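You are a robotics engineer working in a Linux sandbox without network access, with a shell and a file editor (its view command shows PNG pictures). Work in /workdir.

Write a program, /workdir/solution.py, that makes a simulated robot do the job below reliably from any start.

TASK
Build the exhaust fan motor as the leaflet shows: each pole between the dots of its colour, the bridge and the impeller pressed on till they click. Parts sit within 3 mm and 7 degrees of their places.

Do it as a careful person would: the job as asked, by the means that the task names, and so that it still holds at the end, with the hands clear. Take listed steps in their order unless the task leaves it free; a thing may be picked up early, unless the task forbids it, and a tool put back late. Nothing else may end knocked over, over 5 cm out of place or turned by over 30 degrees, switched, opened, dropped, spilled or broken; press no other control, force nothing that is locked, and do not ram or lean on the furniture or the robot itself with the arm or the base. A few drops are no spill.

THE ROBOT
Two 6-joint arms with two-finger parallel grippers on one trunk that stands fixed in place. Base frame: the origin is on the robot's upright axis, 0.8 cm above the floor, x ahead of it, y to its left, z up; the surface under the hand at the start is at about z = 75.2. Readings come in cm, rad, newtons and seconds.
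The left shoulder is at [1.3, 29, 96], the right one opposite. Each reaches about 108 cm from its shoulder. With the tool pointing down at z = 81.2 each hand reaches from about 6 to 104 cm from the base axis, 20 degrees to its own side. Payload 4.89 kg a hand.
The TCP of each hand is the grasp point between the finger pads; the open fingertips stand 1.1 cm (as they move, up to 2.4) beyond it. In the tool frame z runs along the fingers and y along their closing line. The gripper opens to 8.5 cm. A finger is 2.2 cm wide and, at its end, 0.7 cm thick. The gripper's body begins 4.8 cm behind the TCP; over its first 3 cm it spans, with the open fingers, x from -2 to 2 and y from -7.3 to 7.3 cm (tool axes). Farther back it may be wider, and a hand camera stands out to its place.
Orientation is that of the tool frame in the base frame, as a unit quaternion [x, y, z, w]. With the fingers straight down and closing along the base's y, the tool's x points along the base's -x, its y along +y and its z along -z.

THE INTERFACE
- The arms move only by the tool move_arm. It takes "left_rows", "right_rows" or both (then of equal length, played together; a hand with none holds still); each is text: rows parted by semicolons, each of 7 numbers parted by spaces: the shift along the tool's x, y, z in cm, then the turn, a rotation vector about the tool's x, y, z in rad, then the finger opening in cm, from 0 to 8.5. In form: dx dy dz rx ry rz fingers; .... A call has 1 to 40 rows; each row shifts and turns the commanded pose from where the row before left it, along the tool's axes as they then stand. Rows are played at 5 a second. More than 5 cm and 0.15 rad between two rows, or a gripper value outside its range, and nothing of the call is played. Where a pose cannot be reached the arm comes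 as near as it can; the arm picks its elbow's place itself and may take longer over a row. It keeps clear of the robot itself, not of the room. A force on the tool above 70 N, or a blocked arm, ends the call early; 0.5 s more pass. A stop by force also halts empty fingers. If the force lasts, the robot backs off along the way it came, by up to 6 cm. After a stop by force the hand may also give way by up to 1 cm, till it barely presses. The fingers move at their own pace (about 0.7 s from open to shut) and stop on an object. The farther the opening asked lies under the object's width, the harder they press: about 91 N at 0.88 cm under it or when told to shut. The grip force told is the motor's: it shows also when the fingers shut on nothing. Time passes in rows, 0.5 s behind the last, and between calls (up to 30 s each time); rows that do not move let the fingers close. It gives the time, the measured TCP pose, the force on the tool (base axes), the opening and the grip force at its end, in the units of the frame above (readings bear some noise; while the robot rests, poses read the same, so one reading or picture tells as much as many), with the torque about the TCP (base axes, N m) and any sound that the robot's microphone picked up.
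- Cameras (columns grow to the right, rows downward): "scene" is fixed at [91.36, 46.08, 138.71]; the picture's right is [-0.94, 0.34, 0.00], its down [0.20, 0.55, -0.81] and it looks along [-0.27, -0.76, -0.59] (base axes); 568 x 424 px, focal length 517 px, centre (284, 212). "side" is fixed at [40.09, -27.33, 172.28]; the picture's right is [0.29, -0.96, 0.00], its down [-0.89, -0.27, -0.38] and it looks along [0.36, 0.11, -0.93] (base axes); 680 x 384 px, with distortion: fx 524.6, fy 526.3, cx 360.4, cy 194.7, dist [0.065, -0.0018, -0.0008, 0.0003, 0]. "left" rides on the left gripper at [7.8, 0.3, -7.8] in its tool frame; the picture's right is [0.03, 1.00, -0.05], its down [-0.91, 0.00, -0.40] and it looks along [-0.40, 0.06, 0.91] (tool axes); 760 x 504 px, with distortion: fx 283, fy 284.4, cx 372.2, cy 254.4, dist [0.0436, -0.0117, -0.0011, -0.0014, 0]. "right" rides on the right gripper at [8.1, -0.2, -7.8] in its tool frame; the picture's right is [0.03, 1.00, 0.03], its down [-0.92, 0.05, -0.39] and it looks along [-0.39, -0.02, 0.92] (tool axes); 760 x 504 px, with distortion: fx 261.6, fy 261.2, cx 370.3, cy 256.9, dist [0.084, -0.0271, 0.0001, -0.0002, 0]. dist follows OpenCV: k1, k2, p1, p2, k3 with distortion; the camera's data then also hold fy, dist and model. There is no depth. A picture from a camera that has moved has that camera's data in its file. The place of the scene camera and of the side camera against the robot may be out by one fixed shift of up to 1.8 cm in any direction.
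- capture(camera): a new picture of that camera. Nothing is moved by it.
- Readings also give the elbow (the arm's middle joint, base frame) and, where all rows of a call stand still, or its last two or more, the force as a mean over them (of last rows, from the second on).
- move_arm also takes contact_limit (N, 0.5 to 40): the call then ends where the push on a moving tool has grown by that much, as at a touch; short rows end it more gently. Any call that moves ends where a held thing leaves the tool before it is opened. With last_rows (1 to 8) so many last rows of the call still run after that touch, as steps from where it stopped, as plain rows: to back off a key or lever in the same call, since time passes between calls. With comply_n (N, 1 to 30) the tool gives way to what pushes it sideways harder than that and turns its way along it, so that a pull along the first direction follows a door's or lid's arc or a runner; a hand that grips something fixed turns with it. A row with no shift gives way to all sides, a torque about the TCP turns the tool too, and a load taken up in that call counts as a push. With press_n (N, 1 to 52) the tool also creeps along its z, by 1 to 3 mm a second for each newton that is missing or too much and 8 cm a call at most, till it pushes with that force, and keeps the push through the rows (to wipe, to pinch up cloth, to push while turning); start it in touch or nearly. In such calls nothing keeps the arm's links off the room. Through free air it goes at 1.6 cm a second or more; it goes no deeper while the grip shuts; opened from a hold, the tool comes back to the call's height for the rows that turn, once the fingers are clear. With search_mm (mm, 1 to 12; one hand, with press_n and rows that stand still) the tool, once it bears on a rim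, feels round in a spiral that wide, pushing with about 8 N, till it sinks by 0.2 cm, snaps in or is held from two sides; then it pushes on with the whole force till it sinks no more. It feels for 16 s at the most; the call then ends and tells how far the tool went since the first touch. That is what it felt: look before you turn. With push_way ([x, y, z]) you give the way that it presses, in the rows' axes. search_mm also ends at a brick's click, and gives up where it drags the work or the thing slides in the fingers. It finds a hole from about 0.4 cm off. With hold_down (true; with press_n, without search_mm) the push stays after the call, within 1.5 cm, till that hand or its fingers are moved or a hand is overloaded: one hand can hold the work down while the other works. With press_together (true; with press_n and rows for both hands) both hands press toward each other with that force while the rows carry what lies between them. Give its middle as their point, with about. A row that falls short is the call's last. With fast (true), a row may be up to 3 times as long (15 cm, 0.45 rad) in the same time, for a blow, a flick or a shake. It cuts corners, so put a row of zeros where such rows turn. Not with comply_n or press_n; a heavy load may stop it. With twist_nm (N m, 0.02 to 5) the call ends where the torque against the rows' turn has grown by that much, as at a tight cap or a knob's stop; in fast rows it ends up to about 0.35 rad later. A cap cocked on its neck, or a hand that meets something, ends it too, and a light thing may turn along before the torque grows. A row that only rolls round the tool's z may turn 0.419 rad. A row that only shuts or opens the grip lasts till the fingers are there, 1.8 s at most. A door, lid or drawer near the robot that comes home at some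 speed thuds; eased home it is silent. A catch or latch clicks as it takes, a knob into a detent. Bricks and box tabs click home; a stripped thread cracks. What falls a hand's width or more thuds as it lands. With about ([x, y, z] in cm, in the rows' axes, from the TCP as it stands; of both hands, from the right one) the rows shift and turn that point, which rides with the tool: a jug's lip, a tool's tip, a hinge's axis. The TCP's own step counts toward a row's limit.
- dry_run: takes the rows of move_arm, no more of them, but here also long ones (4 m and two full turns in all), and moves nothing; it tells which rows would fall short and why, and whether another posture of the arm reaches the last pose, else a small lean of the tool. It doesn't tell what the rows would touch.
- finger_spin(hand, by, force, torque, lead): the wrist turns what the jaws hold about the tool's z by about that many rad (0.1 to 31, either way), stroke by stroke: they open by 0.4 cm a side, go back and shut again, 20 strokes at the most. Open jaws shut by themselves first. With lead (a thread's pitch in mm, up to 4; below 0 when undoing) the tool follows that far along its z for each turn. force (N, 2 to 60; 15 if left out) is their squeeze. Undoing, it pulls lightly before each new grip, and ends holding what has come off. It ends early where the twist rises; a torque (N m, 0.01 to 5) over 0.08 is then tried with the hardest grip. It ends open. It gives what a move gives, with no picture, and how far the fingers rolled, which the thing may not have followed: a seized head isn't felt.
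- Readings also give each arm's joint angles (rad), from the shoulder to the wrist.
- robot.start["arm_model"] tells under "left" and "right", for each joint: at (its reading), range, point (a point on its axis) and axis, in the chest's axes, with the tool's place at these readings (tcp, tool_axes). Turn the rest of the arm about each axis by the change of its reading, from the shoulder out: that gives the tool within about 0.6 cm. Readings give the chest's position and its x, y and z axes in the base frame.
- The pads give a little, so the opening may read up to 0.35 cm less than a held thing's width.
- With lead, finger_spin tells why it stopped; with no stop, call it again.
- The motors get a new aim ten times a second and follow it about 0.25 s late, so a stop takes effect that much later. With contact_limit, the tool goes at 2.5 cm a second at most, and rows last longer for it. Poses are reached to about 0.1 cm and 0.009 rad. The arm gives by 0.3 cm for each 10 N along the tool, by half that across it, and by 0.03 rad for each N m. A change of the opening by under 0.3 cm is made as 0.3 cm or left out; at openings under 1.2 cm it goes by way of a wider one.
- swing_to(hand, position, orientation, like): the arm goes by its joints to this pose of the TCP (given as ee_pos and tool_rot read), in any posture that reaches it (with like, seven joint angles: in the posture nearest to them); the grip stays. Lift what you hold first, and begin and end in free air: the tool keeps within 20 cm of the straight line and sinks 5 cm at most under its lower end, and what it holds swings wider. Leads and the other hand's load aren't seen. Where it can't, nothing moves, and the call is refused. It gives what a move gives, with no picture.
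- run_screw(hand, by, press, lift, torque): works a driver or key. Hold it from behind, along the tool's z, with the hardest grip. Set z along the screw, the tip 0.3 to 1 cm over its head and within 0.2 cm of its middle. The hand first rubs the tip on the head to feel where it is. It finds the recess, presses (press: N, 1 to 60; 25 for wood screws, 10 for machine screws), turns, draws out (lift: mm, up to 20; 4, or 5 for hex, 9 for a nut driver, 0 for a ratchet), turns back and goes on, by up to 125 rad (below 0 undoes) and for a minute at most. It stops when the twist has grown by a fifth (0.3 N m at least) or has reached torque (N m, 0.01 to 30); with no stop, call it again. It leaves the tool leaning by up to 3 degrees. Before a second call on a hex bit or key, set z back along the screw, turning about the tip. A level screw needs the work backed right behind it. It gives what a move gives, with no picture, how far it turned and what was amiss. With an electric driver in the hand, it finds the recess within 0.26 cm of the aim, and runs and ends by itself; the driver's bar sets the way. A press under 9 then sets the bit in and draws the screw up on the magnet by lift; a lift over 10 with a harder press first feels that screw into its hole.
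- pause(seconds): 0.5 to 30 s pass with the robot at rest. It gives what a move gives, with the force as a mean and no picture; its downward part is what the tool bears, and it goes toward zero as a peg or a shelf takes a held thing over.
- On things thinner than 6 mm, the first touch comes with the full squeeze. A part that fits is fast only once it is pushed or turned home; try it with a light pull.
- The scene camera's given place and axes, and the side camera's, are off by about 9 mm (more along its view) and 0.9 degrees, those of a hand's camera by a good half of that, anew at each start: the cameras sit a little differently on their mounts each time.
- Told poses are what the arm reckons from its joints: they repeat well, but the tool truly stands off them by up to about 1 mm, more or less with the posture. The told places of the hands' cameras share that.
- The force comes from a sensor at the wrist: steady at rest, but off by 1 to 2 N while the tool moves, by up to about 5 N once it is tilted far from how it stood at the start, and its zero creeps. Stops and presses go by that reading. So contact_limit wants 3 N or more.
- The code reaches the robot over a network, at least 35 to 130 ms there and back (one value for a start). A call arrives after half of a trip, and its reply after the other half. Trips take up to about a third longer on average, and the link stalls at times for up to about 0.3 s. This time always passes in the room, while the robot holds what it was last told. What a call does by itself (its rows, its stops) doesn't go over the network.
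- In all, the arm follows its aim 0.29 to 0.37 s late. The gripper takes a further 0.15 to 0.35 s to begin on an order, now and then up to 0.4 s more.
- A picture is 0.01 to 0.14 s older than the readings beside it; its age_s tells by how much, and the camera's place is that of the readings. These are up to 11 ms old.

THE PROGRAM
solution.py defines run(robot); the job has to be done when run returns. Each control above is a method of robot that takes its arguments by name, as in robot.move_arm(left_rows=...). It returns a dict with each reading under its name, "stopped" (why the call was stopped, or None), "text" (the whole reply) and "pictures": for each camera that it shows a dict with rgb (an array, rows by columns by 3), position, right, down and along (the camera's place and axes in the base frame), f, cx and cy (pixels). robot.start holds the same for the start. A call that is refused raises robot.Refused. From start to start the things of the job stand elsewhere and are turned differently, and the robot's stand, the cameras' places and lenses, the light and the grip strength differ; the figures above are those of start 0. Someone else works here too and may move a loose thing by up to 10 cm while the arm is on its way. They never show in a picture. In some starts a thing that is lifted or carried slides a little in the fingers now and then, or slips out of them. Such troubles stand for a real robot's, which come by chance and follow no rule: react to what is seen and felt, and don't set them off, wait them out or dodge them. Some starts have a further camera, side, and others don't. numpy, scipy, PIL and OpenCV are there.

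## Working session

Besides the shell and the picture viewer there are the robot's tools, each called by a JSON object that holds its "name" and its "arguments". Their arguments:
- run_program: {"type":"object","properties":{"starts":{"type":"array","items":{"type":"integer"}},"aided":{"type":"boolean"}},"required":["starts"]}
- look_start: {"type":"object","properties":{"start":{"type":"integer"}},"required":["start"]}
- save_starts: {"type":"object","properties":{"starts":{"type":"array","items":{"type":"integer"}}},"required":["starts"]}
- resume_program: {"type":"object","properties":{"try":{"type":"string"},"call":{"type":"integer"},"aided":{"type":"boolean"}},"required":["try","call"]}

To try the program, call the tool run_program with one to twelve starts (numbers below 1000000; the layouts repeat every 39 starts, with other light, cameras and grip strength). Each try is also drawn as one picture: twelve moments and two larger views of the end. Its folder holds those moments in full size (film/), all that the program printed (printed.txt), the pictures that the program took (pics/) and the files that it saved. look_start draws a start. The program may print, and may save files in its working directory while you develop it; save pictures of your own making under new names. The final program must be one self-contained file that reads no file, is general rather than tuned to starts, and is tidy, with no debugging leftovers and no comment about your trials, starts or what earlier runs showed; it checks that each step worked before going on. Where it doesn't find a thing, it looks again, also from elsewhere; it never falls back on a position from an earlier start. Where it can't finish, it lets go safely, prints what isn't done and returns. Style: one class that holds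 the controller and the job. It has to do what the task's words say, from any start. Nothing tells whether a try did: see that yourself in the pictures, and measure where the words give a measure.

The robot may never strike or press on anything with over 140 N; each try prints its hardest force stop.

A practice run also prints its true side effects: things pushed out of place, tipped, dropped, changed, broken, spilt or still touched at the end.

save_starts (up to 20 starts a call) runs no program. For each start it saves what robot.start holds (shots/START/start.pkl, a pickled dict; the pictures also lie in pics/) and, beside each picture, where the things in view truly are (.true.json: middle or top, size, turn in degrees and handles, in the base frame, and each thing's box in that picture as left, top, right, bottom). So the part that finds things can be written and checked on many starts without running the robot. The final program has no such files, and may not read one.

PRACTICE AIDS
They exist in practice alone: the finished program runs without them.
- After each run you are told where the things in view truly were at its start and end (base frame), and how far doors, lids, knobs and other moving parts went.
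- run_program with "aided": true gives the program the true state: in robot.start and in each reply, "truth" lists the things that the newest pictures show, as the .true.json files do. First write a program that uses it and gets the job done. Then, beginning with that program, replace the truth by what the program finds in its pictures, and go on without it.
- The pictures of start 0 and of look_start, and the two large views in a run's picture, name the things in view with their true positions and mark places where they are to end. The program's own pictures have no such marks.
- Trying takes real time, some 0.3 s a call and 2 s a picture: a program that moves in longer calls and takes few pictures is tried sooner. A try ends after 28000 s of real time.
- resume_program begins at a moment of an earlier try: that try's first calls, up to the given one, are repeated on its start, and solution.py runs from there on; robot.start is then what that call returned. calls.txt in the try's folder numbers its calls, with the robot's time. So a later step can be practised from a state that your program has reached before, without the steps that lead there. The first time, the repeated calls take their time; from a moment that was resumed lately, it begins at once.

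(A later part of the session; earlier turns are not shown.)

View /workdir/dev/pics/final_dots.png

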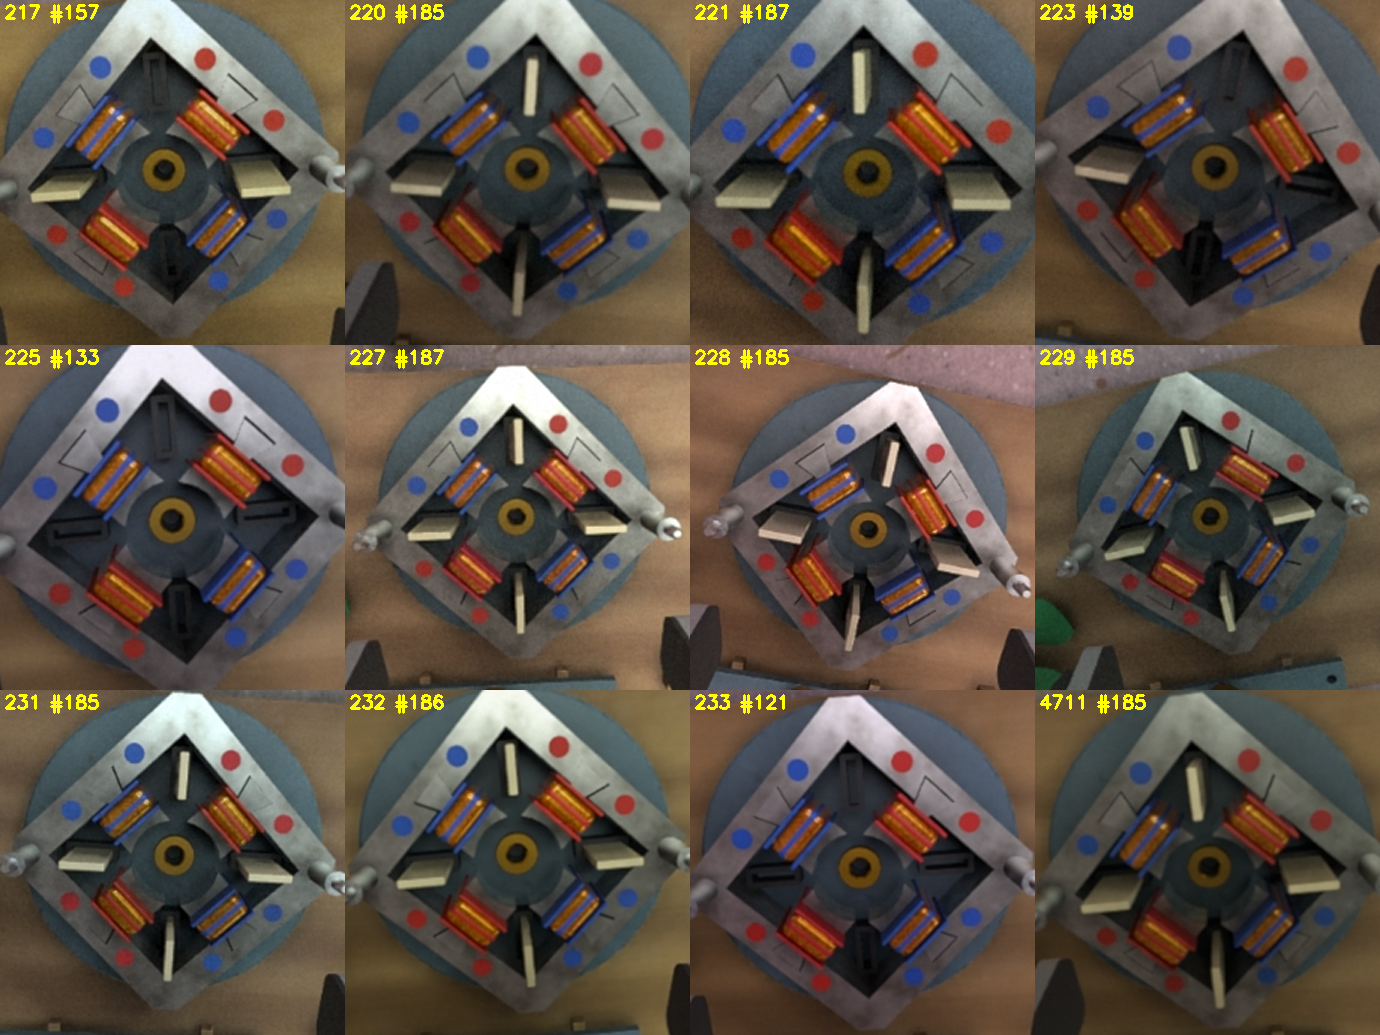

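{"name": "run_program", "arguments": {"starts": [1037,2586,7342,15873,28461,53219,90417,164528,307781,482930,655104,918273], "aided": false}}

```text
start 1037: the program ran to its end; ended at 619 s after 264 calls; force stops 0; side effects: none; picture: runs/029_start1037/film.png
truly, at the start (base frame, cm): red wound pole middle [66.8, -25.3, 78.2], turned -154.0 degrees; fibre separator middle [86.2, -19.1, 78.7], turned 165.0 degrees; blue wound pole middle [68.6, -20.2, 78.2], turned -95.0 degrees; fibre separator middle [87.1, -21.8, 78.7], turned 175.0 degrees; red wound pole middle [77.2, -16.8, 78.2], turned 6.0 degrees; fibre separator middle [86.8, -25.5, 78.7], turned 175.0 degrees; blue wound pole middle [76.2, -25.3, 78.2], turned 68.0 degrees; fibre separator middle [85.2, -27.2, 78.7], turned 166.0 degrees; cage rotor middle [56.2, -49.7, 77.4], turned 58.0 degrees; bearing bridge middle [86.7, -43.1, 77.8], turned -95.0 degrees; green impeller middle [78.0, -58.7, 77.7], turned 175.0 degrees; right emergency stop head middle [73.5, -6.0, 77.6], turned to -0.0 degrees (shut 0.0, open 45.0); right pause button middle [70.3, -8.7, 76.2], slid to -0.0 (shut 0.0, open 0.4); right start button middle [71.2, -3.0, 76.2], slid to -0.0 (shut 0.0, open 0.4); right emergency stop middle [73.5, -6.0, 77.2], slid to -0.0 (shut 0.0, open 0.5); small green screwdriver middle [70.3, 9.3, 76.0], turned 49.0 degrees
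truly, at the end (base frame, cm): red wound pole middle [75.7, -43.1, 79.4], turned -50.0 degrees; fibre separator middle [73.4, -35.0, 79.9], turned 85.0 degrees; blue wound pole middle [69.7, -42.5, 79.4], turned -140.0 degrees; fibre separator middle [72.5, -44.6, 79.9], turned 85.0 degrees; red wound pole middle [70.3, -36.5, 79.4], turned 130.0 degrees; fibre separator middle [77.7, -40.2, 79.9], turned 175.0 degrees; blue wound pole middle [76.2, -37.0, 79.4], turned 40.0 degrees; fibre separator middle [68.1, -39.4, 79.9], turned 175.0 degrees; cage rotor middle [73.0, -39.8, 81.7], turned 124.0 degrees; bearing bridge middle [72.9, -39.8, 83.8], turned -95.0 degrees; green impeller middle [73.0, -40.0, 86.4], turned -95.0 degrees; motor frame middle [72.9, -39.8, 80.0], turned -95.0 degrees; exhaust fan board middle [76.2, -40.1, 76.4], turned -95.0 degrees; right pause button middle [70.3, -8.7, 76.2], slid to -0.0 (shut 0.0, open 0.4); right emergency stop head middle [73.5, -6.0, 77.6], turned to -0.0 degrees (shut 0.0, open 45.0); right emergency stop middle [73.5, -6.0, 77.2], slid to -0.0 (shut 0.0, open 0.5)
truly, parts that move: right emergency stop head turns from 0 (shut) to 45 (open) degrees: -0 at the start, -0 to -0 on the way, -0 at the end; right pause button slides from 0 (shut) to 4 (open) mm: -0 at the start, -0 to -0 on the way, -0 at the end; right start button slides from 0 (shut) to 4 (open) mm: -0 at the start, -0 to -0 on the way, -0 at the end; right emergency stop slides from 0 (shut) to 5 (open) mm: -0 at the start, -0 to -0 on the way, -0 at the end
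Setback: the separator is no longer where it was.
The motor is built.

start 2586: the program ran to its end; ended at 549 s after 230 calls; force stops 0; side effects: none; picture: runs/029_start2586/film.png
truly, at the start (base frame, cm): red wound pole middle [83.7, -21.3, 79.2], turned 164.0 degrees; fibre separator middle [94.2, -10.1, 79.6], turned -169.0 degrees; blue wound pole middle [74.7, -19.6, 79.2], turned 161.0 degrees; fibre separator middle [93.4, -14.8, 79.6], turned -178.0 degrees; red wound pole middle [83.1, -10.3, 79.2], turned 47.0 degrees; fibre separator middle [93.1, -16.5, 79.6], turned -176.0 degrees; blue wound pole middle [74.4, -11.9, 79.2], turned -72.0 degrees; fibre separator middle [93.7, -21.7, 79.6], turned -178.0 degrees; cage rotor middle [73.2, -47.3, 81.1], turned 32.0 degrees; bearing bridge middle [95.5, -34.6, 78.8], turned -88.0 degrees; green impeller middle [89.2, -50.2, 78.7], turned -178.0 degrees; small green screwdriver middle [74.1, 16.4, 77.1], turned 81.0 degrees; right start button middle [75.9, 3.2, 77.4], slid to -0.0 (shut 0.0, open 0.4); right emergency stop head middle [78.5, 0.5, 78.8], turned to -0.0 degrees (shut 0.0, open 45.0); right emergency stop middle [78.5, 0.5, 78.3], slid to -0.0 (shut 0.0, open 0.5); right pause button middle [75.6, -2.6, 77.4], slid to -0.0 (shut 0.0, open 0.4)
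truly, at the end (base frame, cm): red wound pole middle [85.3, -35.9, 80.3], turned -43.0 degrees; fibre separator middle [82.2, -28.7, 80.8], turned 92.0 degrees; blue wound pole middle [85.0, -30.2, 80.3], turned 47.0 degrees; fibre separator middle [86.9, -33.0, 80.8], turned -178.0 degrees; red wound pole middle [79.4, -30.4, 80.3], turned 137.0 degrees; fibre separator middle [77.8, -33.4, 80.8], turned -178.0 degrees; blue wound pole middle [79.6, -36.1, 80.3], turned -133.0 degrees; fibre separator middle [82.5, -37.7, 80.8], turned 92.0 degrees; cage rotor middle [82.4, -33.2, 82.5], turned 119.0 degrees; bearing bridge middle [82.3, -33.2, 84.4], turned -88.0 degrees; green impeller middle [82.4, -33.4, 86.9], turned -88.0 degrees; motor frame middle [82.3, -33.2, 80.9], turned -88.0 degrees; exhaust fan board middle [85.4, -33.1, 77.5], turned -88.0 degrees; right pause button middle [75.6, -2.6, 77.4], slid to -0.0 (shut 0.0, open 0.4); right emergency stop head middle [78.5, 0.5, 78.8], turned to -0.0 degrees (shut 0.0, open 45.0); right emergency stop middle [78.5, 0.5, 78.3], slid to -0.0 (shut 0.0, open 0.5)
truly, parts that move: right start button slides from 0 (shut) to 4 (open) mm: -0 at the start, -0 to -0 on the way, -0 at the end; right emergency stop head turns from 0 (shut) to 45 (open) degrees: -0 at the start, -0 to -0 on the way, -0 at the end; right emergency stop slides from 0 (shut) to 5 (open) mm: -0 at the start, -0 to -0 on the way, -0 at the end; right pause button slides from 0 (shut) to 4 (open) mm: -0 at the start, -0 to -0 on the way, -0 at the end
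The motor is built.

start 7342: the program ran to its end; ended at 522 s after 238 calls; force stops 0; side effects: none; picture: runs/029_start7342/film.png
truly, at the start (base frame, cm): red wound pole middle [67.6, -14.5, 79.7], turned 35.0 degrees; fibre separator middle [84.9, -5.0, 80.2], turned -164.0 degrees; blue wound pole middle [76.2, -8.8, 79.7], turned 133.0 degrees; fibre separator middle [86.4, -8.4, 80.2], turned -162.0 degrees; red wound pole middle [74.8, -17.0, 79.7], turned 18.0 degrees; fibre separator middle [84.6, -12.2, 80.2], turned -178.0 degrees; blue wound pole middle [67.9, -9.7, 79.7], turned 96.0 degrees; fibre separator middle [85.5, -17.2, 80.2], turned -177.0 degrees; cage rotor middle [59.9, -41.0, 81.7], turned 56.0 degrees; bearing bridge middle [87.6, -30.9, 79.3], turned -87.0 degrees; green impeller middle [81.2, -47.3, 79.2], turned -177.0 degrees; right emergency stop head middle [69.6, 4.1, 79.1], turned to -0.0 degrees (shut 0.0, open 45.0); right start button middle [66.9, 6.8, 77.8], slid to -0.0 (shut 0.0, open 0.4); right pause button middle [66.8, 1.0, 77.8], slid to -0.0 (shut 0.0, open 0.4); right emergency stop middle [69.6, 4.1, 78.7], slid to -0.0 (shut 0.0, open 0.5); small green screwdriver middle [61.5, 21.6, 77.5], turned 139.0 degrees
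truly, at the end (base frame, cm): red wound pole middle [70.5, -26.6, 80.9], turned 138.0 degrees; fibre separator middle [73.9, -34.3, 81.4], turned 93.0 degrees; blue wound pole middle [76.4, -26.3, 80.9], turned 47.0 degrees; fibre separator middle [78.4, -29.3, 81.4], turned -177.0 degrees; red wound pole middle [76.8, -32.4, 80.9], turned -42.0 degrees; fibre separator middle [68.8, -29.7, 81.4], turned -177.0 degrees; blue wound pole middle [70.8, -32.6, 80.9], turned -132.0 degrees; fibre separator middle [73.4, -24.6, 81.4], turned -87.0 degrees; cage rotor middle [73.7, -29.5, 83.2], turned 118.0 degrees; bearing bridge middle [73.6, -29.5, 85.2], turned -87.0 degrees; green impeller middle [73.7, -29.7, 87.9], turned -87.0 degrees; motor frame middle [73.6, -29.5, 81.5], turned -87.0 degrees; exhaust fan board middle [76.9, -29.3, 77.9], turned -87.0 degrees; right pause button middle [66.8, 1.0, 77.8], slid to -0.0 (shut 0.0, open 0.4); right emergency stop head middle [69.6, 4.1, 79.1], turned to -0.0 degrees (shut 0.0, open 45.0); small green screwdriver middle [61.5, 21.6, 77.5], turned 139.0 degrees
truly, parts that move: right emergency stop head turns from 0 (shut) to 45 (open) degrees: -0 at the start, -0 to -0 on the way, -0 at the end; right start button slides from 0 (shut) to 4 (open) mm: -0 at the start, -0 to -0 on the way, -0 at the end; right pause button slides from 0 (shut) to 4 (open) mm: -0 at the start, -0 to -0 on the way, -0 at the end; right emergency stop slides from 0 (shut) to 5 (open) mm: -0 at the start, -0 to -0 on the way, -0 at the end
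The motor is built.

start 15873: the program ran to its end; ended at 519 s after 229 calls; force stops 0; side effects: none; picture: runs/029_start15873/film.png
truly, at the start (base frame, cm): red wound pole middle [75.9, -1.5, 78.1], turned 144.0 degrees; fibre separator middle [87.6, 3.3, 78.6], turned -177.0 degrees; blue wound pole middle [70.1, -7.0, 78.1], turned 46.0 degrees; fibre separator middle [86.7, -1.6, 78.6], turned -176.0 degrees; red wound pole middle [78.1, -7.1, 78.1], turned -122.0 degrees; fibre separator middle [84.9, -5.5, 78.6], turned -165.0 degrees; blue wound pole middle [67.3, -1.2, 78.1], turned 143.0 degrees; fibre separator middle [84.9, -11.4, 78.6], turned 171.0 degrees; cage rotor middle [65.5, -38.8, 80.1], turned 86.0 degrees; bearing bridge middle [89.7, -23.5, 77.7], turned -85.0 degrees; green impeller middle [83.8, -40.1, 77.6], turned -175.0 degrees; right pause button middle [67.9, 7.6, 76.2], slid to -0.0 (shut 0.0, open 0.4); right emergency stop head middle [70.6, 10.8, 77.6], turned to -0.0 degrees (shut 0.0, open 45.0); right emergency stop middle [70.6, 10.8, 77.1], slid to -0.0 (shut 0.0, open 0.5); right start button middle [67.8, 13.4, 76.2], slid to -0.0 (shut 0.0, open 0.4); small green screwdriver middle [65.0, 25.0, 81.4], turned -37.0 degrees
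truly, at the end (base frame, cm): red wound pole middle [72.5, -19.9, 79.3], turned 140.0 degrees; fibre separator middle [70.9, -23.0, 79.8], turned -175.0 degrees; blue wound pole middle [73.0, -25.8, 79.3], turned -130.0 degrees; fibre separator middle [76.2, -27.3, 79.8], turned 95.0 degrees; red wound pole middle [79.0, -25.3, 79.3], turned -40.0 degrees; fibre separator middle [75.3, -17.9, 79.8], turned -85.0 degrees; blue wound pole middle [78.6, -19.4, 79.3], turned 50.0 degrees; fibre separator middle [80.5, -22.2, 79.8], turned -175.0 degrees; cage rotor middle [75.8, -22.6, 81.6], turned 145.0 degrees; bearing bridge middle [75.8, -22.6, 83.6], turned 95.0 degrees; green impeller middle [75.8, -22.8, 86.2], turned -85.0 degrees; motor frame middle [75.8, -22.6, 79.9], turned -85.0 degrees; exhaust fan board middle [79.0, -22.3, 76.3], turned -85.0 degrees; right pause button middle [67.9, 7.6, 76.2], slid to -0.0 (shut 0.0, open 0.4); right emergency stop head middle [70.6, 10.8, 77.6], turned to -0.0 degrees (shut 0.0, open 45.0); right emergency stop middle [70.6, 10.8, 77.1], slid to -0.0 (shut 0.0, open 0.5)
truly, parts that move: right pause button slides from 0 (shut) to 4 (open) mm: -0 at the start, -0 to -0 on the way, -0 at the end; right emergency stop head turns from 0 (shut) to 45 (open) degrees: -0 at the start, -0 to -0 on the way, -0 at the end; right emergency stop slides from 0 (shut) to 5 (open) mm: -0 at the start, -0 to -0 on the way, -0 at the end; right start button slides from 0 (shut) to 4 (open) mm: -0 at the start, -0 to -0 on the way, -0 at the end
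The motor is built.

start 28461: the program ran to its end; ended at 505 s after 233 calls; force stops 0; side effects: none; picture: runs/029_start28461/film.png
truly, at the start (base frame, cm): red wound pole middle [73.8, -17.4, 79.6], turned 144.0 degrees; fibre separator middle [89.6, -13.9, 80.1], turned -172.0 degrees; blue wound pole middle [79.0, -17.5, 79.6], turned 102.0 degrees; fibre separator middle [89.0, -18.4, 80.1], turned -164.0 degrees; red wound pole middle [73.9, -26.5, 79.6], turned 28.0 degrees; fibre separator middle [91.4, -21.5, 80.1], turned 172.0 degrees; blue wound pole middle [79.9, -24.3, 79.6], turned -111.0 degrees; fibre separator middle [92.8, -25.1, 80.1], turned -174.0 degrees; cage rotor middle [67.5, -55.7, 81.6], turned -47.0 degrees; bearing bridge middle [94.1, -40.4, 79.1], turned -88.0 degrees; green impeller middle [87.4, -57.2, 79.0], turned -178.0 degrees; small green screwdriver middle [70.6, 11.7, 77.4], turned 74.0 degrees; right start button middle [73.5, -2.6, 77.6], slid to -0.0 (shut 0.0, open 0.4); right emergency stop head middle [76.2, -5.3, 79.0], turned to -0.0 degrees (shut 0.0, open 45.0); right emergency stop middle [76.2, -5.3, 78.5], slid to -0.0 (shut 0.0, open 0.5); right pause button middle [73.3, -8.4, 77.6], slid to -0.0 (shut 0.0, open 0.4)
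truly, at the end (base frame, cm): red wound pole middle [76.7, -36.0, 80.8], turned 137.0 degrees; fibre separator middle [79.9, -43.8, 81.3], turned 92.0 degrees; blue wound pole middle [82.8, -35.8, 80.8], turned 47.0 degrees; fibre separator middle [84.8, -38.7, 81.3], turned -178.0 degrees; red wound pole middle [83.0, -41.9, 80.8], turned -43.0 degrees; fibre separator middle [75.0, -39.1, 81.3], turned -177.0 degrees; blue wound pole middle [76.9, -42.1, 80.8], turned -133.0 degrees; fibre separator middle [79.7, -34.0, 81.3], turned 92.0 degrees; cage rotor middle [79.9, -39.0, 83.1], turned -11.0 degrees; bearing bridge middle [79.8, -38.9, 85.2], turned -88.0 degrees; green impeller middle [79.9, -39.1, 87.9], turned -87.0 degrees; motor frame middle [79.8, -38.9, 81.4], turned -88.0 degrees; exhaust fan board middle [83.2, -38.8, 77.7], turned -88.0 degrees; right pause button middle [73.3, -8.4, 77.6], slid to -0.0 (shut 0.0, open 0.4); right emergency stop head middle [76.2, -5.3, 79.0], turned to -0.0 degrees (shut 0.0, open 45.0); right emergency stop middle [76.2, -5.3, 78.5], slid to -0.0 (shut 0.0, open 0.5)
truly, parts that move: right start button slides from 0 (shut) to 4 (open) mm: -0 at the start, -0 to -0 on the way, -0 at the end; right emergency stop head turns from 0 (shut) to 45 (open) degrees: -0 at the start, -0 to -0 on the way, -0 at the end; right emergency stop slides from 0 (shut) to 5 (open) mm: -0 at the start, -0 to -0 on the way, -0 at the end; right pause button slides from 0 (shut) to 4 (open) mm: -0 at the start, -0 to -0 on the way, -0 at the end
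The motor is built.

start 53219: the program ran to its end; ended at 542 s after 230 calls; force stops 0; side effects: none; picture: runs/029_start53219/film.png
truly, at the start (base frame, cm): red wound pole middle [66.8, -25.3, 78.2], turned -154.0 degrees; fibre separator middle [86.2, -19.1, 78.7], turned 165.0 degrees; blue wound pole middle [68.6, -20.2, 78.2], turned -95.0 degrees; fibre separator middle [87.1, -21.8, 78.7], turned 175.0 degrees; red wound pole middle [77.2, -16.8, 78.2], turned 6.0 degrees; fibre separator middle [86.8, -25.5, 78.7], turned 175.0 degrees; blue wound pole middle [76.2, -25.3, 78.2], turned 68.0 degrees; fibre separator middle [85.2, -27.2, 78.7], turned 166.0 degrees; cage rotor middle [56.0, -50.1, 77.4], turned 60.0 degrees; bearing bridge middle [86.7, -43.1, 77.8], turned -95.0 degrees; green impeller middle [78.0, -58.7, 77.7], turned 175.0 degrees; right pause button middle [70.3, -8.7, 76.2], slid to -0.0 (shut 0.0, open 0.4); right emergency stop head middle [73.5, -6.0, 77.6], turned to -0.0 degrees (shut 0.0, open 45.0); right start button middle [71.2, -3.0, 76.2], slid to -0.0 (shut 0.0, open 0.4); right emergency stop middle [73.5, -6.0, 77.2], slid to -0.0 (shut 0.0, open 0.5); small green screwdriver middle [70.3, 9.3, 76.0], turned 49.0 degrees
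truly, at the end (base frame, cm): red wound pole middle [75.8, -43.1, 79.4], turned -50.0 degrees; fibre separator middle [73.4, -35.0, 79.9], turned 85.0 degrees; blue wound pole middle [69.7, -42.5, 79.4], turned -140.0 degrees; fibre separator middle [72.5, -44.6, 79.9], turned 85.0 degrees; red wound pole middle [70.3, -36.6, 79.4], turned 130.0 degrees; fibre separator middle [77.8, -40.4, 79.9], turned 175.0 degrees; blue wound pole middle [76.3, -37.1, 79.4], turned 40.0 degrees; fibre separator middle [68.1, -39.3, 79.9], turned 175.0 degrees; cage rotor middle [73.0, -39.8, 81.7], turned 125.0 degrees; bearing bridge middle [73.0, -39.8, 83.8], turned -95.0 degrees; green impeller middle [73.0, -40.0, 86.4], turned -95.0 degrees; motor frame middle [73.0, -39.8, 80.0], turned -95.0 degrees; exhaust fan board middle [76.2, -40.1, 76.4], turned -95.0 degrees; right pause button middle [70.3, -8.7, 76.2], slid to -0.0 (shut 0.0, open 0.4); right emergency stop head middle [73.5, -6.0, 77.6], turned to -0.0 degrees (shut 0.0, open 45.0); right emergency stop middle [73.5, -6.0, 77.2], slid to -0.0 (shut 0.0, open 0.5)
truly, parts that move: right pause button slides from 0 (shut) to 4 (open) mm: -0 at the start, -0 to -0 on the way, -0 at the end; right emergency stop head turns from 0 (shut) to 45 (open) degrees: -0 at the start, -0 to -0 on the way, -0 at the end; right start button slides from 0 (shut) to 4 (open) mm: -0 at the start, -0 to -0 on the way, -0 at the end; right emergency stop slides from 0 (shut) to 5 (open) mm: -0 at the start, -0 to -0 on the way, -0 at the end
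The motor is built.

start 90417: the program ran to its end; ended at 779 s after 297 calls; force stops 0; side effects: none; picture: runs/029_start90417/film.png
truly, at the start (base frame, cm): red wound pole middle [78.5, -6.1, 78.1], turned -119.0 degrees; fibre separator middle [86.8, -3.3, 78.6], turned 178.0 degrees; blue wound pole middle [79.2, -13.5, 78.1], turned 173.0 degrees; fibre separator middle [87.6, -9.8, 78.6], turned 180.0 degrees; red wound pole middle [70.6, -13.2, 78.1], turned 78.0 degrees; fibre separator middle [87.3, -13.7, 78.6], turned -179.0 degrees; blue wound pole middle [70.0, -5.7, 78.1], turned 13.0 degrees; fibre separator middle [87.1, -18.7, 78.6], turned -159.0 degrees; cage rotor middle [61.5, -33.3, 80.1], turned 50.0 degrees; bearing bridge middle [89.0, -29.6, 77.7], turned -89.0 degrees; green impeller middle [82.1, -45.8, 77.6], turned -179.0 degrees; right pause button middle [69.3, 2.9, 76.2], slid to -0.0 (shut 0.0, open 0.4); right emergency stop head middle [72.2, 5.9, 77.6], turned to -0.0 degrees (shut 0.0, open 45.0); right start button middle [69.6, 8.7, 76.2], slid to -0.0 (shut 0.0, open 0.4); right emergency stop middle [72.2, 5.9, 77.2], slid to -0.0 (shut 0.0, open 0.5); small green screwdriver middle [66.6, 20.2, 76.0], turned 86.0 degrees
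truly, at the end (base frame, cm): red wound pole middle [78.2, -30.8, 79.3], turned -44.0 degrees; fibre separator middle [79.9, -27.8, 79.9], turned -179.0 degrees; blue wound pole middle [78.1, -24.8, 79.3], turned 46.0 degrees; fibre separator middle [70.4, -27.9, 79.9], turned 1.0 degrees; red wound pole middle [72.3, -24.9, 79.3], turned 136.0 degrees; fibre separator middle [75.2, -32.6, 79.9], turned 91.0 degrees; blue wound pole middle [72.3, -30.8, 79.3], turned -134.0 degrees; fibre separator middle [75.1, -23.0, 79.9], turned -89.0 degrees; cage rotor middle [75.2, -27.8, 81.6], turned 112.0 degrees; bearing bridge middle [75.2, -27.8, 83.6], turned -89.0 degrees; green impeller middle [75.2, -28.0, 86.3], turned -89.0 degrees; motor frame middle [75.2, -27.8, 80.0], turned -89.0 degrees; exhaust fan board middle [78.4, -27.7, 76.3], turned -89.0 degrees; right pause button middle [69.3, 2.9, 76.2], slid to -0.0 (shut 0.0, open 0.4); right emergency stop head middle [72.2, 5.9, 77.6], turned to -0.0 degrees (shut 0.0, open 45.0); right emergency stop middle [72.2, 5.9, 77.2], slid to -0.0 (shut 0.0, open 0.5)
truly, parts that move: right pause button slides from 0 (shut) to 4 (open) mm: -0 at the start, -0 to -0 on the way, -0 at the end; right emergency stop head turns from 0 (shut) to 45 (open) degrees: -0 at the start, -0 to -0 on the way, -0 at the end; right start button slides from 0 (shut) to 4 (open) mm: -0 at the start, -0 to -0 on the way, -0 at the end; right emergency stop slides from 0 (shut) to 5 (open) mm: -0 at the start, -0 to -0 on the way, -0 at the end
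Setback: the separator slipped out of the fingers.
Setback: the separator is no longer where it was.
The motor is built.

start 164528: the program ran to its end; ended at 552 s after 236 calls; force stops 0; side effects: none; picture: runs/029_start164528/film.png
truly, at the start (base frame, cm): red wound pole middle [79.4, -23.7, 79.1], turned 53.0 degrees; fibre separator middle [86.8, -14.5, 79.7], turned -173.0 degrees; blue wound pole middle [69.8, -24.3, 79.1], turned -55.0 degrees; fibre separator middle [87.4, -16.3, 79.7], turned -161.0 degrees; red wound pole middle [69.7, -16.3, 79.1], turned -61.0 degrees; fibre separator middle [87.4, -20.4, 79.7], turned 175.0 degrees; blue wound pole middle [76.3, -19.4, 79.1], turned -135.0 degrees; fibre separator middle [86.6, -28.1, 79.7], turned -169.0 degrees; cage rotor middle [67.3, -54.3, 81.2], turned -70.0 degrees; bearing bridge middle [90.5, -39.4, 78.7], turned -85.0 degrees; green impeller middle [84.7, -56.3, 78.6], turned -175.0 degrees; small green screwdriver middle [66.8, 10.4, 76.9], turned 75.0 degrees; right start button middle [68.2, -2.6, 77.2], slid to -0.0 (shut 0.0, open 0.4); right emergency stop head middle [70.9, -5.1, 78.5], turned to -0.0 degrees (shut 0.0, open 45.0); right emergency stop middle [70.9, -5.1, 78.1], slid to -0.0 (shut 0.0, open 0.5); right pause button middle [68.2, -8.4, 77.2], slid to -0.0 (shut 0.0, open 0.4)
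truly, at the end (base frame, cm): red wound pole middle [73.1, -35.8, 80.4], turned 140.0 degrees; fibre separator middle [81.2, -38.1, 80.9], turned -175.0 degrees; blue wound pole middle [73.5, -41.8, 80.4], turned -130.0 degrees; fibre separator middle [71.5, -39.0, 80.9], turned -175.0 degrees; red wound pole middle [79.6, -41.3, 80.4], turned -39.0 degrees; fibre separator middle [76.7, -43.4, 80.9], turned 95.0 degrees; blue wound pole middle [79.0, -35.3, 80.4], turned 50.0 degrees; fibre separator middle [75.9, -33.7, 80.9], turned 95.0 degrees; cage rotor middle [76.3, -38.6, 82.7], turned -65.0 degrees; bearing bridge middle [76.3, -38.6, 84.7], turned -85.0 degrees; green impeller middle [76.3, -38.8, 87.4], turned -85.0 degrees; motor frame middle [76.3, -38.6, 81.0], turned -85.0 degrees; exhaust fan board middle [79.6, -38.3, 77.3], turned -85.0 degrees; right pause button middle [68.2, -8.4, 77.2], slid to -0.0 (shut 0.0, open 0.4); right emergency stop head middle [70.9, -5.1, 78.5], turned to -0.0 degrees (shut 0.0, open 45.0); right emergency stop middle [70.9, -5.1, 78.1], slid to -0.0 (shut 0.0, open 0.5)
truly, parts that move: right start button slides from 0 (shut) to 4 (open) mm: -0 at the start, -0 to -0 on the way, -0 at the end; right emergency stop head turns from 0 (shut) to 45 (open) degrees: -0 at the start, -0 to -0 on the way, -0 at the end; right emergency stop slides from 0 (shut) to 5 (open) mm: -0 at the start, -0 to -0 on the way, -0 at the end; right pause button slides from 0 (shut) to 4 (open) mm: -0 at the start, -0 to -0 on the way, -0 at the end; tester power switch turns from -14 (shut) to 14 (open) degrees: -14 at the start, -14 to -14 on the way, -14 at the end
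Setback: the blue pole is no longer where it was.
The motor is built.

start 307781: the program ran to its end; ended at 516 s after 224 calls; force stops 0; side effects: none; picture: runs/029_start307781/film.png
truly, at the start (base frame, cm): red wound pole middle [72.8, -20.8, 78.6], turned -66.0 degrees; fibre separator middle [86.0, -10.2, 79.1], turned 165.0 degrees; blue wound pole middle [64.5, -22.7, 78.6], turned -130.0 degrees; fibre separator middle [84.1, -13.3, 79.1], turned 170.0 degrees; red wound pole middle [73.2, -13.6, 78.6], turned 71.0 degrees; fibre separator middle [85.3, -17.9, 79.1], turned 170.0 degrees; blue wound pole middle [67.4, -11.8, 78.6], turned -116.0 degrees; fibre separator middle [85.4, -21.1, 79.1], turned 160.0 degrees; cage rotor middle [57.4, -39.3, 80.6], turned 105.0 degrees; bearing bridge middle [85.0, -36.4, 78.2], turned -93.0 degrees; green impeller middle [77.0, -52.2, 78.1], turned 177.0 degrees; right emergency stop head middle [70.4, 0.1, 78.0], turned to -0.0 degrees (shut 0.0, open 45.0); right pause button middle [67.3, -2.7, 76.6], slid to -0.0 (shut 0.0, open 0.4); right emergency stop middle [70.4, 0.1, 77.6], slid to -0.0 (shut 0.0, open 0.5); right start button middle [68.0, 3.0, 76.6], slid to -0.0 (shut 0.0, open 0.4); small green screwdriver middle [67.7, 12.8, 82.1], turned -9.0 degrees
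truly, at the end (base frame, cm): red wound pole middle [74.1, -36.8, 79.8], turned -48.0 degrees; fibre separator middle [71.5, -28.9, 80.3], turned -93.0 degrees; blue wound pole middle [74.3, -30.9, 79.8], turned 42.0 degrees; fibre separator middle [71.0, -38.5, 80.3], turned 87.0 degrees; red wound pole middle [68.4, -30.6, 79.8], turned 133.0 degrees; fibre separator middle [76.0, -33.9, 80.3], turned 177.0 degrees; blue wound pole middle [68.1, -36.5, 79.8], turned -138.0 degrees; fibre separator middle [66.4, -33.5, 80.3], turned 177.0 degrees; cage rotor middle [71.2, -33.7, 82.1], turned 101.0 degrees; bearing bridge middle [71.2, -33.7, 84.1], turned -93.0 degrees; green impeller middle [71.2, -33.9, 86.8], turned -93.0 degrees; motor frame middle [71.2, -33.7, 80.4], turned -93.0 degrees; exhaust fan board middle [74.5, -33.9, 76.8], turned -93.0 degrees; right pause button middle [67.3, -2.7, 76.6], slid to -0.0 (shut 0.0, open 0.4); right emergency stop head middle [70.4, 0.1, 78.0], turned to -0.0 degrees (shut 0.0, open 45.0); right emergency stop middle [70.4, 0.1, 77.6], slid to -0.0 (shut 0.0, open 0.5)
truly, parts that move: right emergency stop head turns from 0 (shut) to 45 (open) degrees: -0 at the start, -0 to -0 on the way, -0 at the end; right pause button slides from 0 (shut) to 4 (open) mm: -0 at the start, -0 to -0 on the way, -0 at the end; right emergency stop slides from 0 (shut) to 5 (open) mm: -0 at the start, -0 to -0 on the way, -0 at the end; right start button slides from 0 (shut) to 4 (open) mm: -0 at the start, -0 to -0 on the way, -0 at the end
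The motor is built.

start 482930: the program did not end by itself; ended at 53 s after 25 calls; force stops 0; side effects: none; picture: runs/029_start482930/film.png
truly, at the start (base frame, cm): red wound pole middle [72.8, -20.8, 78.6], turned -66.0 degrees; fibre separator middle [86.0, -10.2, 79.1], turned 165.0 degrees; blue wound pole middle [64.5, -22.7, 78.6], turned -130.0 degrees; fibre separator middle [84.1, -13.3, 79.1], turned 170.0 degrees; red wound pole middle [73.2, -13.6, 78.6], turned 71.0 degrees; fibre separator middle [85.3, -17.9, 79.1], turned 170.0 degrees; blue wound pole middle [67.4, -11.8, 78.6], turned -116.0 degrees; fibre separator middle [85.4, -21.1, 79.1], turned 160.0 degrees; cage rotor middle [57.4, -39.3, 80.6], turned 105.0 degrees; bearing bridge middle [85.0, -36.4, 78.2], turned -93.0 degrees; green impeller middle [77.0, -52.2, 78.1], turned 177.0 degrees; right pause button middle [67.3, -2.7, 76.6], slid to -0.0 (shut 0.0, open 0.4); right emergency stop head middle [70.4, 0.1, 78.0], turned to -0.0 degrees (shut 0.0, open 45.0); right emergency stop middle [70.4, 0.1, 77.6], slid to -0.0 (shut 0.0, open 0.5); right start button middle [68.0, 3.0, 76.6], slid to -0.0 (shut 0.0, open 0.4); small green screwdriver middle [67.7, 12.8, 82.1], turned -9.0 degrees
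truly, at the end (base frame, cm): red wound pole middle [72.8, -20.8, 78.6], turned -66.0 degrees; fibre separator middle [86.0, -10.2, 79.1], turned 165.0 degrees; blue wound pole middle [64.5, -22.7, 78.6], turned -130.0 degrees; fibre separator middle [84.1, -13.3, 79.1], turned 170.0 degrees; red wound pole middle [73.2, -13.6, 78.6], turned 71.0 degrees; fibre separator middle [85.3, -17.9, 79.1], turned 170.0 degrees; blue wound pole middle [67.4, -11.8, 78.6], turned -116.0 degrees; fibre separator middle [85.4, -21.1, 79.1], turned 160.0 degrees; cage rotor middle [57.4, -39.3, 80.6], turned 105.0 degrees; bearing bridge middle [85.0, -36.4, 78.2], turned -93.0 degrees; green impeller middle [77.0, -52.2, 78.1], turned 177.0 degrees; motor frame middle [71.2, -33.7, 80.4], turned -93.0 degrees; exhaust fan board middle [74.5, -33.9, 76.8], turned -93.0 degrees; exhaust fan leaflet middle [98.7, -39.0, 88.9], turned -93.0 degrees; small green screwdriver middle [67.7, 12.8, 82.1], turned -9.0 degrees
truly, parts that move: right pause button slides from 0 (shut) to 4 (open) mm: -0 at the start, -0 to -0 on the way, -0 at the end; right emergency stop head turns from 0 (shut) to 45 (open) degrees: -0 at the start, -0 to -0 on the way, -0 at the end; right emergency stop slides from 0 (shut) to 5 (open) mm: -0 at the start, -0 to -0 on the way, -0 at the end; right start button slides from 0 (shut) to 4 (open) mm: -0 at the start, -0 to -0 on the way, -0 at the end

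start 655104: the program ran to its end; ended at 568 s after 229 calls; force stops 0; side effects: none; picture: runs/029_start655104/film.png
truly, at the start (base frame, cm): red wound pole middle [61.5, -14.5, 78.5], turned 158.0 degrees; fibre separator middle [78.9, -16.3, 79.0], turned -176.0 degrees; blue wound pole middle [62.2, -19.2, 78.5], turned 149.0 degrees; fibre separator middle [80.8, -19.3, 79.0], turned -165.0 degrees; red wound pole middle [70.1, -24.6, 78.5], turned -25.0 degrees; fibre separator middle [80.5, -21.7, 79.0], turned -176.0 degrees; blue wound pole middle [72.2, -18.1, 78.5], turned -161.0 degrees; fibre separator middle [80.7, -23.9, 79.0], turned -180.0 degrees; cage rotor middle [56.0, -50.6, 80.4], turned -78.0 degrees; bearing bridge middle [82.9, -37.7, 78.1], turned -86.0 degrees; green impeller middle [77.2, -53.1, 78.0], turned -176.0 degrees; right emergency stop head middle [65.1, -3.1, 78.1], turned to -0.0 degrees (shut 0.0, open 45.0); right emergency stop middle [65.1, -3.1, 77.7], slid to -0.0 (shut 0.0, open 0.5); right pause button middle [62.4, -6.3, 76.8], slid to -0.0 (shut 0.0, open 0.4); right start button middle [62.4, -0.5, 76.8], slid to -0.0 (shut 0.0, open 0.4); rusty wound stator middle [71.1, 1.0, 81.8], turned -155.0 degrees
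truly, at the end (base frame, cm): red wound pole middle [67.0, -34.0, 79.6], turned 138.0 degrees; fibre separator middle [69.7, -32.2, 80.1], turned 94.0 degrees; blue wound pole middle [72.6, -33.7, 79.6], turned 49.0 degrees; fibre separator middle [70.3, -41.1, 80.1], turned 94.0 degrees; red wound pole middle [72.9, -39.2, 79.6], turned -42.0 degrees; fibre separator middle [74.4, -36.3, 80.1], turned -176.0 degrees; blue wound pole middle [67.4, -39.6, 79.6], turned -131.0 degrees; fibre separator middle [65.4, -36.9, 80.1], turned -176.0 degrees; cage rotor middle [70.0, -36.6, 81.7], turned 10.0 degrees; bearing bridge middle [69.9, -36.6, 83.6], turned -86.0 degrees; green impeller middle [70.0, -36.8, 86.1], turned -86.0 degrees; motor frame middle [69.9, -36.6, 80.2], turned -86.0 degrees; exhaust fan board middle [73.0, -36.4, 76.8], turned -86.0 degrees; right pause button middle [62.4, -6.3, 76.8], slid to -0.0 (shut 0.0, open 0.4); right emergency stop head middle [65.1, -3.1, 78.1], turned to -0.0 degrees (shut 0.0, open 45.0); small green screwdriver middle [58.8, 13.1, 76.6], turned 86.0 degrees
truly, parts that move: right emergency stop head turns from 0 (shut) to 45 (open) degrees: -0 at the start, -0 to -0 on the way, -0 at the end; right emergency stop slides from 0 (shut) to 5 (open) mm: -0 at the start, -0 to -0 on the way, -0 at the end; right pause button slides from 0 (shut) to 4 (open) mm: -0 at the start, -0 to -0 on the way, -0 at the end; right start button slides from 0 (shut) to 4 (open) mm: -0 at the start, -0 to -0 on the way, -0 at the end
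The motor is built.

start 918273: the program ran to its end; ended at 524 s after 236 calls; force stops 0; side effects: none; picture: runs/029_start918273/film.png
truly, at the start (base frame, cm): red wound pole middle [75.5, -23.6, 79.2], turned 10.0 degrees; fibre separator middle [83.6, -11.8, 79.7], turned 180.0 degrees; blue wound pole middle [68.7, -23.7, 79.2], turned -109.0 degrees; fibre separator middle [83.3, -18.2, 79.7], turned -169.0 degrees; red wound pole middle [74.9, -13.6, 79.2], turned -155.0 degrees; fibre separator middle [83.2, -21.7, 79.7], turned -168.0 degrees; blue wound pole middle [69.6, -15.6, 79.2], turned -135.0 degrees; fibre separator middle [85.3, -24.7, 79.7], turned 177.0 degrees; cage rotor middle [62.1, -51.1, 81.1], turned 124.0 degrees; bearing bridge middle [87.6, -36.5, 78.8], turned -86.0 degrees; green impeller middle [81.9, -52.5, 78.7], turned -176.0 degrees; small green screwdriver middle [61.2, 15.8, 77.2], turned 81.0 degrees; right start button middle [66.3, 0.5, 77.4], slid to -0.0 (shut 0.0, open 0.4); right emergency stop head middle [69.1, -2.1, 78.8], turned to -0.0 degrees (shut 0.0, open 45.0); right emergency stop middle [69.1, -2.1, 78.3], slid to -0.0 (shut 0.0, open 0.5); right pause button middle [66.4, -5.3, 77.4], slid to -0.0 (shut 0.0, open 0.4)
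truly, at the end (base frame, cm): red wound pole middle [71.2, -33.0, 80.4], turned 139.0 degrees; fibre separator middle [78.8, -35.2, 80.9], turned -175.0 degrees; blue wound pole middle [71.6, -38.7, 80.4], turned -131.0 degrees; fibre separator middle [73.8, -31.0, 80.9], turned 94.0 degrees; red wound pole middle [77.3, -38.2, 80.4], turned -41.0 degrees; fibre separator middle [69.6, -35.9, 80.9], turned -176.0 degrees; blue wound pole middle [76.9, -32.5, 80.4], turned 50.0 degrees; fibre separator middle [74.6, -40.2, 80.9], turned 94.0 degrees; cage rotor middle [74.2, -35.6, 82.6], turned -174.0 degrees; bearing bridge middle [74.2, -35.6, 84.5], turned -86.0 degrees; green impeller middle [74.2, -35.8, 87.1], turned -86.0 degrees; motor frame middle [74.2, -35.6, 81.0], turned -86.0 degrees; exhaust fan board middle [77.3, -35.3, 77.5], turned -86.0 degrees; right pause button middle [66.4, -5.3, 77.4], slid to -0.0 (shut 0.0, open 0.4); wound stator middle [72.0, 32.4, 90.5], turned 136.0 degrees; small green screwdriver middle [61.2, 15.8, 77.2], turned 81.0 degrees
truly, parts that move: right start button slides from 0 (shut) to 4 (open) mm: -0 at the start, -0 to -0 on the way, -0 at the end; right emergency stop head turns from 0 (shut) to 45 (open) degrees: -0 at the start, -0 to -0 on the way, -0 at the end; right emergency stop slides from 0 (shut) to 5 (open) mm: -0 at the start, -0 to -0 on the way, -0 at the end; right pause button slides from 0 (shut) to 4 (open) mm: -0 at the start, -0 to -0 on the way, -0 at the end
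Setback: the red pole is no longer where it was.
The motor is built.
```

```bash
cd /workdir; d=runs/029_start482930; ls -la --time-style=full-iso $d $d/pics | head -60; echo ---; cat $d/printed.txt; echo ---; cat $d/calls.txt; echo; ls -la --time-style=full-iso runs/029_*/calls.txt; free -m; nproc; cat /sys/fs/cgroup/memory.max /sys/fs/cgroup/memory.events /sys/fs/cgroup/memory.peak 2>/dev/null; dmesg 2>/dev/null | tail -5; df -h /workdir /tmp
```

```text
runs/029_start482930:
total 1416
drwxr-xr-x  4 agent agent    4096 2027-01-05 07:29:08.870584099 +0000 .
drwxr-xr-x 86 agent agent    4096 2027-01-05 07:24:50.202574645 +0000 ..
-rw-r--r--  1 agent agent     449 1970-01-01 00:00:00.000000000 +0000 calls.txt
drwxr-xr-x  2 agent agent    4096 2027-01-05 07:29:08.526584086 +0000 film
-rw-r--r--  1 agent agent 1336894 1970-01-01 00:00:00.000000000 +0000 film.png
drwxr-xr-x  2 agent agent    4096 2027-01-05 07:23:16.838513669 +0000 pics
-rw-r--r--  1 agent agent       0 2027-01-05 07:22:37.793402716 +0000 printed.txt
-rw-r--r--  1 agent agent   87245 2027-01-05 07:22:37.498699744 +0000 solution.py

runs/029_start482930/pics:
total 9456
drwxr-xr-x 2 agent agent   4096 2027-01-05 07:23:16.838513669 +0000 .
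drwxr-xr-x 4 agent agent   4096 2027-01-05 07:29:08.870584099 +0000 ..
-rw-r--r-- 1 agent agent    276 1970-01-01 00:00:00.000000000 +0000 000_left.json
-rw-r--r-- 1 agent agent 562879 1970-01-01 00:00:00.000000000 +0000 000_left.png
-rw-r--r-- 1 agent agent    276 1970-01-01 00:00:00.000000000 +0000 000_right.json
-rw-r--r-- 1 agent agent 633379 1970-01-01 00:00:00.000000000 +0000 000_right.png
-rw-r--r-- 1 agent agent    196 1970-01-01 00:00:00.000000000 +0000 000_scene.json
-rw-r--r-- 1 agent agent 431603 1970-01-01 00:00:00.000000000 +0000 000_scene.png
-rw-r--r-- 1 agent agent    275 1970-01-01 00:00:00.000000000 +0000 000_side.json
-rw-r--r-- 1 agent agent 411303 1970-01-01 00:00:00.000000000 +0000 000_side.png
-rw-r--r-- 1 agent agent    276 1970-01-01 00:00:00.000000000 +0000 003_right.json
-rw-r--r-- 1 agent agent 631984 1970-01-01 00:00:00.000000000 +0000 003_right.png
-rw-r--r-- 1 agent agent    280 1970-01-01 00:00:00.000000000 +0000 006_right.json
-rw-r--r-- 1 agent agent 631761 1970-01-01 00:00:00.000000000 +0000 006_right.png
-rw-r--r-- 1 agent agent    276 1970-01-01 00:00:00.000000000 +0000 009_right.json
-rw-r--r-- 1 agent agent 625915 1970-01-01 00:00:00.000000000 +0000 009_right.png
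-rw-r--r-- 1 agent agent    275 1970-01-01 00:00:00.000000000 +0000 011_right.json
-rw-r--r-- 1 agent agent 620132 1970-01-01 00:00:00.000000000 +0000 011_right.png
-rw-r--r-- 1 agent agent    277 1970-01-01 00:00:00.000000000 +0000 014_right.json
-rw-r--r-- 1 agent agent 633697 1970-01-01 00:00:00.000000000 +0000 014_right.png
-rw-r--r-- 1 agent agent    280 1970-01-01 00:00:00.000000000 +0000 016_right.json
-rw-r--r-- 1 agent agent 635375 1970-01-01 00:00:00.000000000 +0000 016_right.png
-rw-r--r-- 1 agent agent    275 1970-01-01 00:00:00.000000000 +0000 019_right.json
-rw-r--r-- 1 agent agent 640330 1970-01-01 00:00:00.000000000 +0000 019_right.png
-rw-r--r-- 1 agent agent    277 1970-01-01 00:00:00.000000000 +0000 021_right.json
-rw-r--r-- 1 agent agent 632391 1970-01-01 00:00:00.000000000 +0000 021_right.png
-rw-r--r-- 1 agent agent    277 1970-01-01 00:00:00.000000000 +0000 024_right.json
-rw-r--r-- 1 agent agent 642243 1970-01-01 00:00:00.000000000 +0000 024_right.png
-rw-r--r-- 1 agent agent    279 1970-01-01 00:00:00.000000000 +0000 026_right.json
-rw-r--r-- 1 agent agent 619861 1970-01-01 00:00:00.000000000 +0000 026_right.png
-rw-r--r-- 1 agent agent    278 1970-01-01 00:00:00.000000000 +0000 029_right.json
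-rw-r--r-- 1 agent agent 607493 1970-01-01 00:00:00.000000000 +0000 029_right.png
-rw-r--r-- 1 agent agent    275 1970-01-01 00:00:00.000000000 +0000 031_right.json
-rw-r--r-- 1 agent agent 610998 1970-01-01 00:00:00.000000000 +0000 031_right.png
---
---
1 1.7 s move_arm
2 4.0 s move_arm
3 4.1 s capture
4 8.4 s move_arm
5 8.5 s capture
6 15.8 s move_arm
7 15.9 s capture
8 19.2 s move_arm
9 19.3 s capture
10 24.8 s move_arm
11 24.8 s capture
12 29.4 s move_arm
13 29.4 s capture
14 34.4 s move_arm
15 34.4 s capture
16 38.8 s move_arm
17 38.9 s capture
18 42.4 s move_arm
19 42.5 s capture
20 45.2 s move_arm
21 45.2 s capture
22 48.6 s move_arm
23 48.6 s capture
24 52.6 s move_arm
25 52.6 s capture

-rw-r--r-- 1 agent agent 5313 1970-01-01 00:00:00.000000000 +0000 runs/029_start1037/calls.txt
-rw-r--r-- 1 agent agent 4591 1970-01-01 00:00:00.000000000 +0000 runs/029_start15873/calls.txt
-rw-r--r-- 1 agent agent 4737 1970-01-01 00:00:00.000000000 +0000 runs/029_start164528/calls.txt
-rw-r--r-- 1 agent agent 4612 1970-01-01 00:00:00.000000000 +0000 runs/029_start2586/calls.txt
-rw-r--r-- 1 agent agent 4674 1970-01-01 00:00:00.000000000 +0000 runs/029_start28461/calls.txt
-rw-r--r-- 1 agent agent 4478 1970-01-01 00:00:00.000000000 +0000 runs/029_start307781/calls.txt
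-rw-r--r-- 1 agent agent  449 1970-01-01 00:00:00.000000000 +0000 runs/029_start482930/calls.txt
-rw-r--r-- 1 agent agent 4612 1970-01-01 00:00:00.000000000 +0000 runs/029_start53219/calls.txt
-rw-r--r-- 1 agent agent 4590 1970-01-01 00:00:00.000000000 +0000 runs/029_start655104/calls.txt
-rw-r--r-- 1 agent agent 4775 1970-01-01 00:00:00.000000000 +0000 runs/029_start7342/calls.txt
-rw-r--r-- 1 agent agent 5984 1970-01-01 00:00:00.000000000 +0000 runs/029_start90417/calls.txt
-rw-r--r-- 1 agent agent 4735 1970-01-01 00:00:00.000000000 +0000 runs/029_start918273/calls.txt
               total        used        free      shared  buff/cache   available
Mem:            3984         345        3485          13         379        3638
Swap:              0           0           0
2
Filesystem      Size  Used Avail Use% Mounted on
/dev/vda        252G   11G   71G  14% /
/dev/vda        252G   11G   71G  14% /
```

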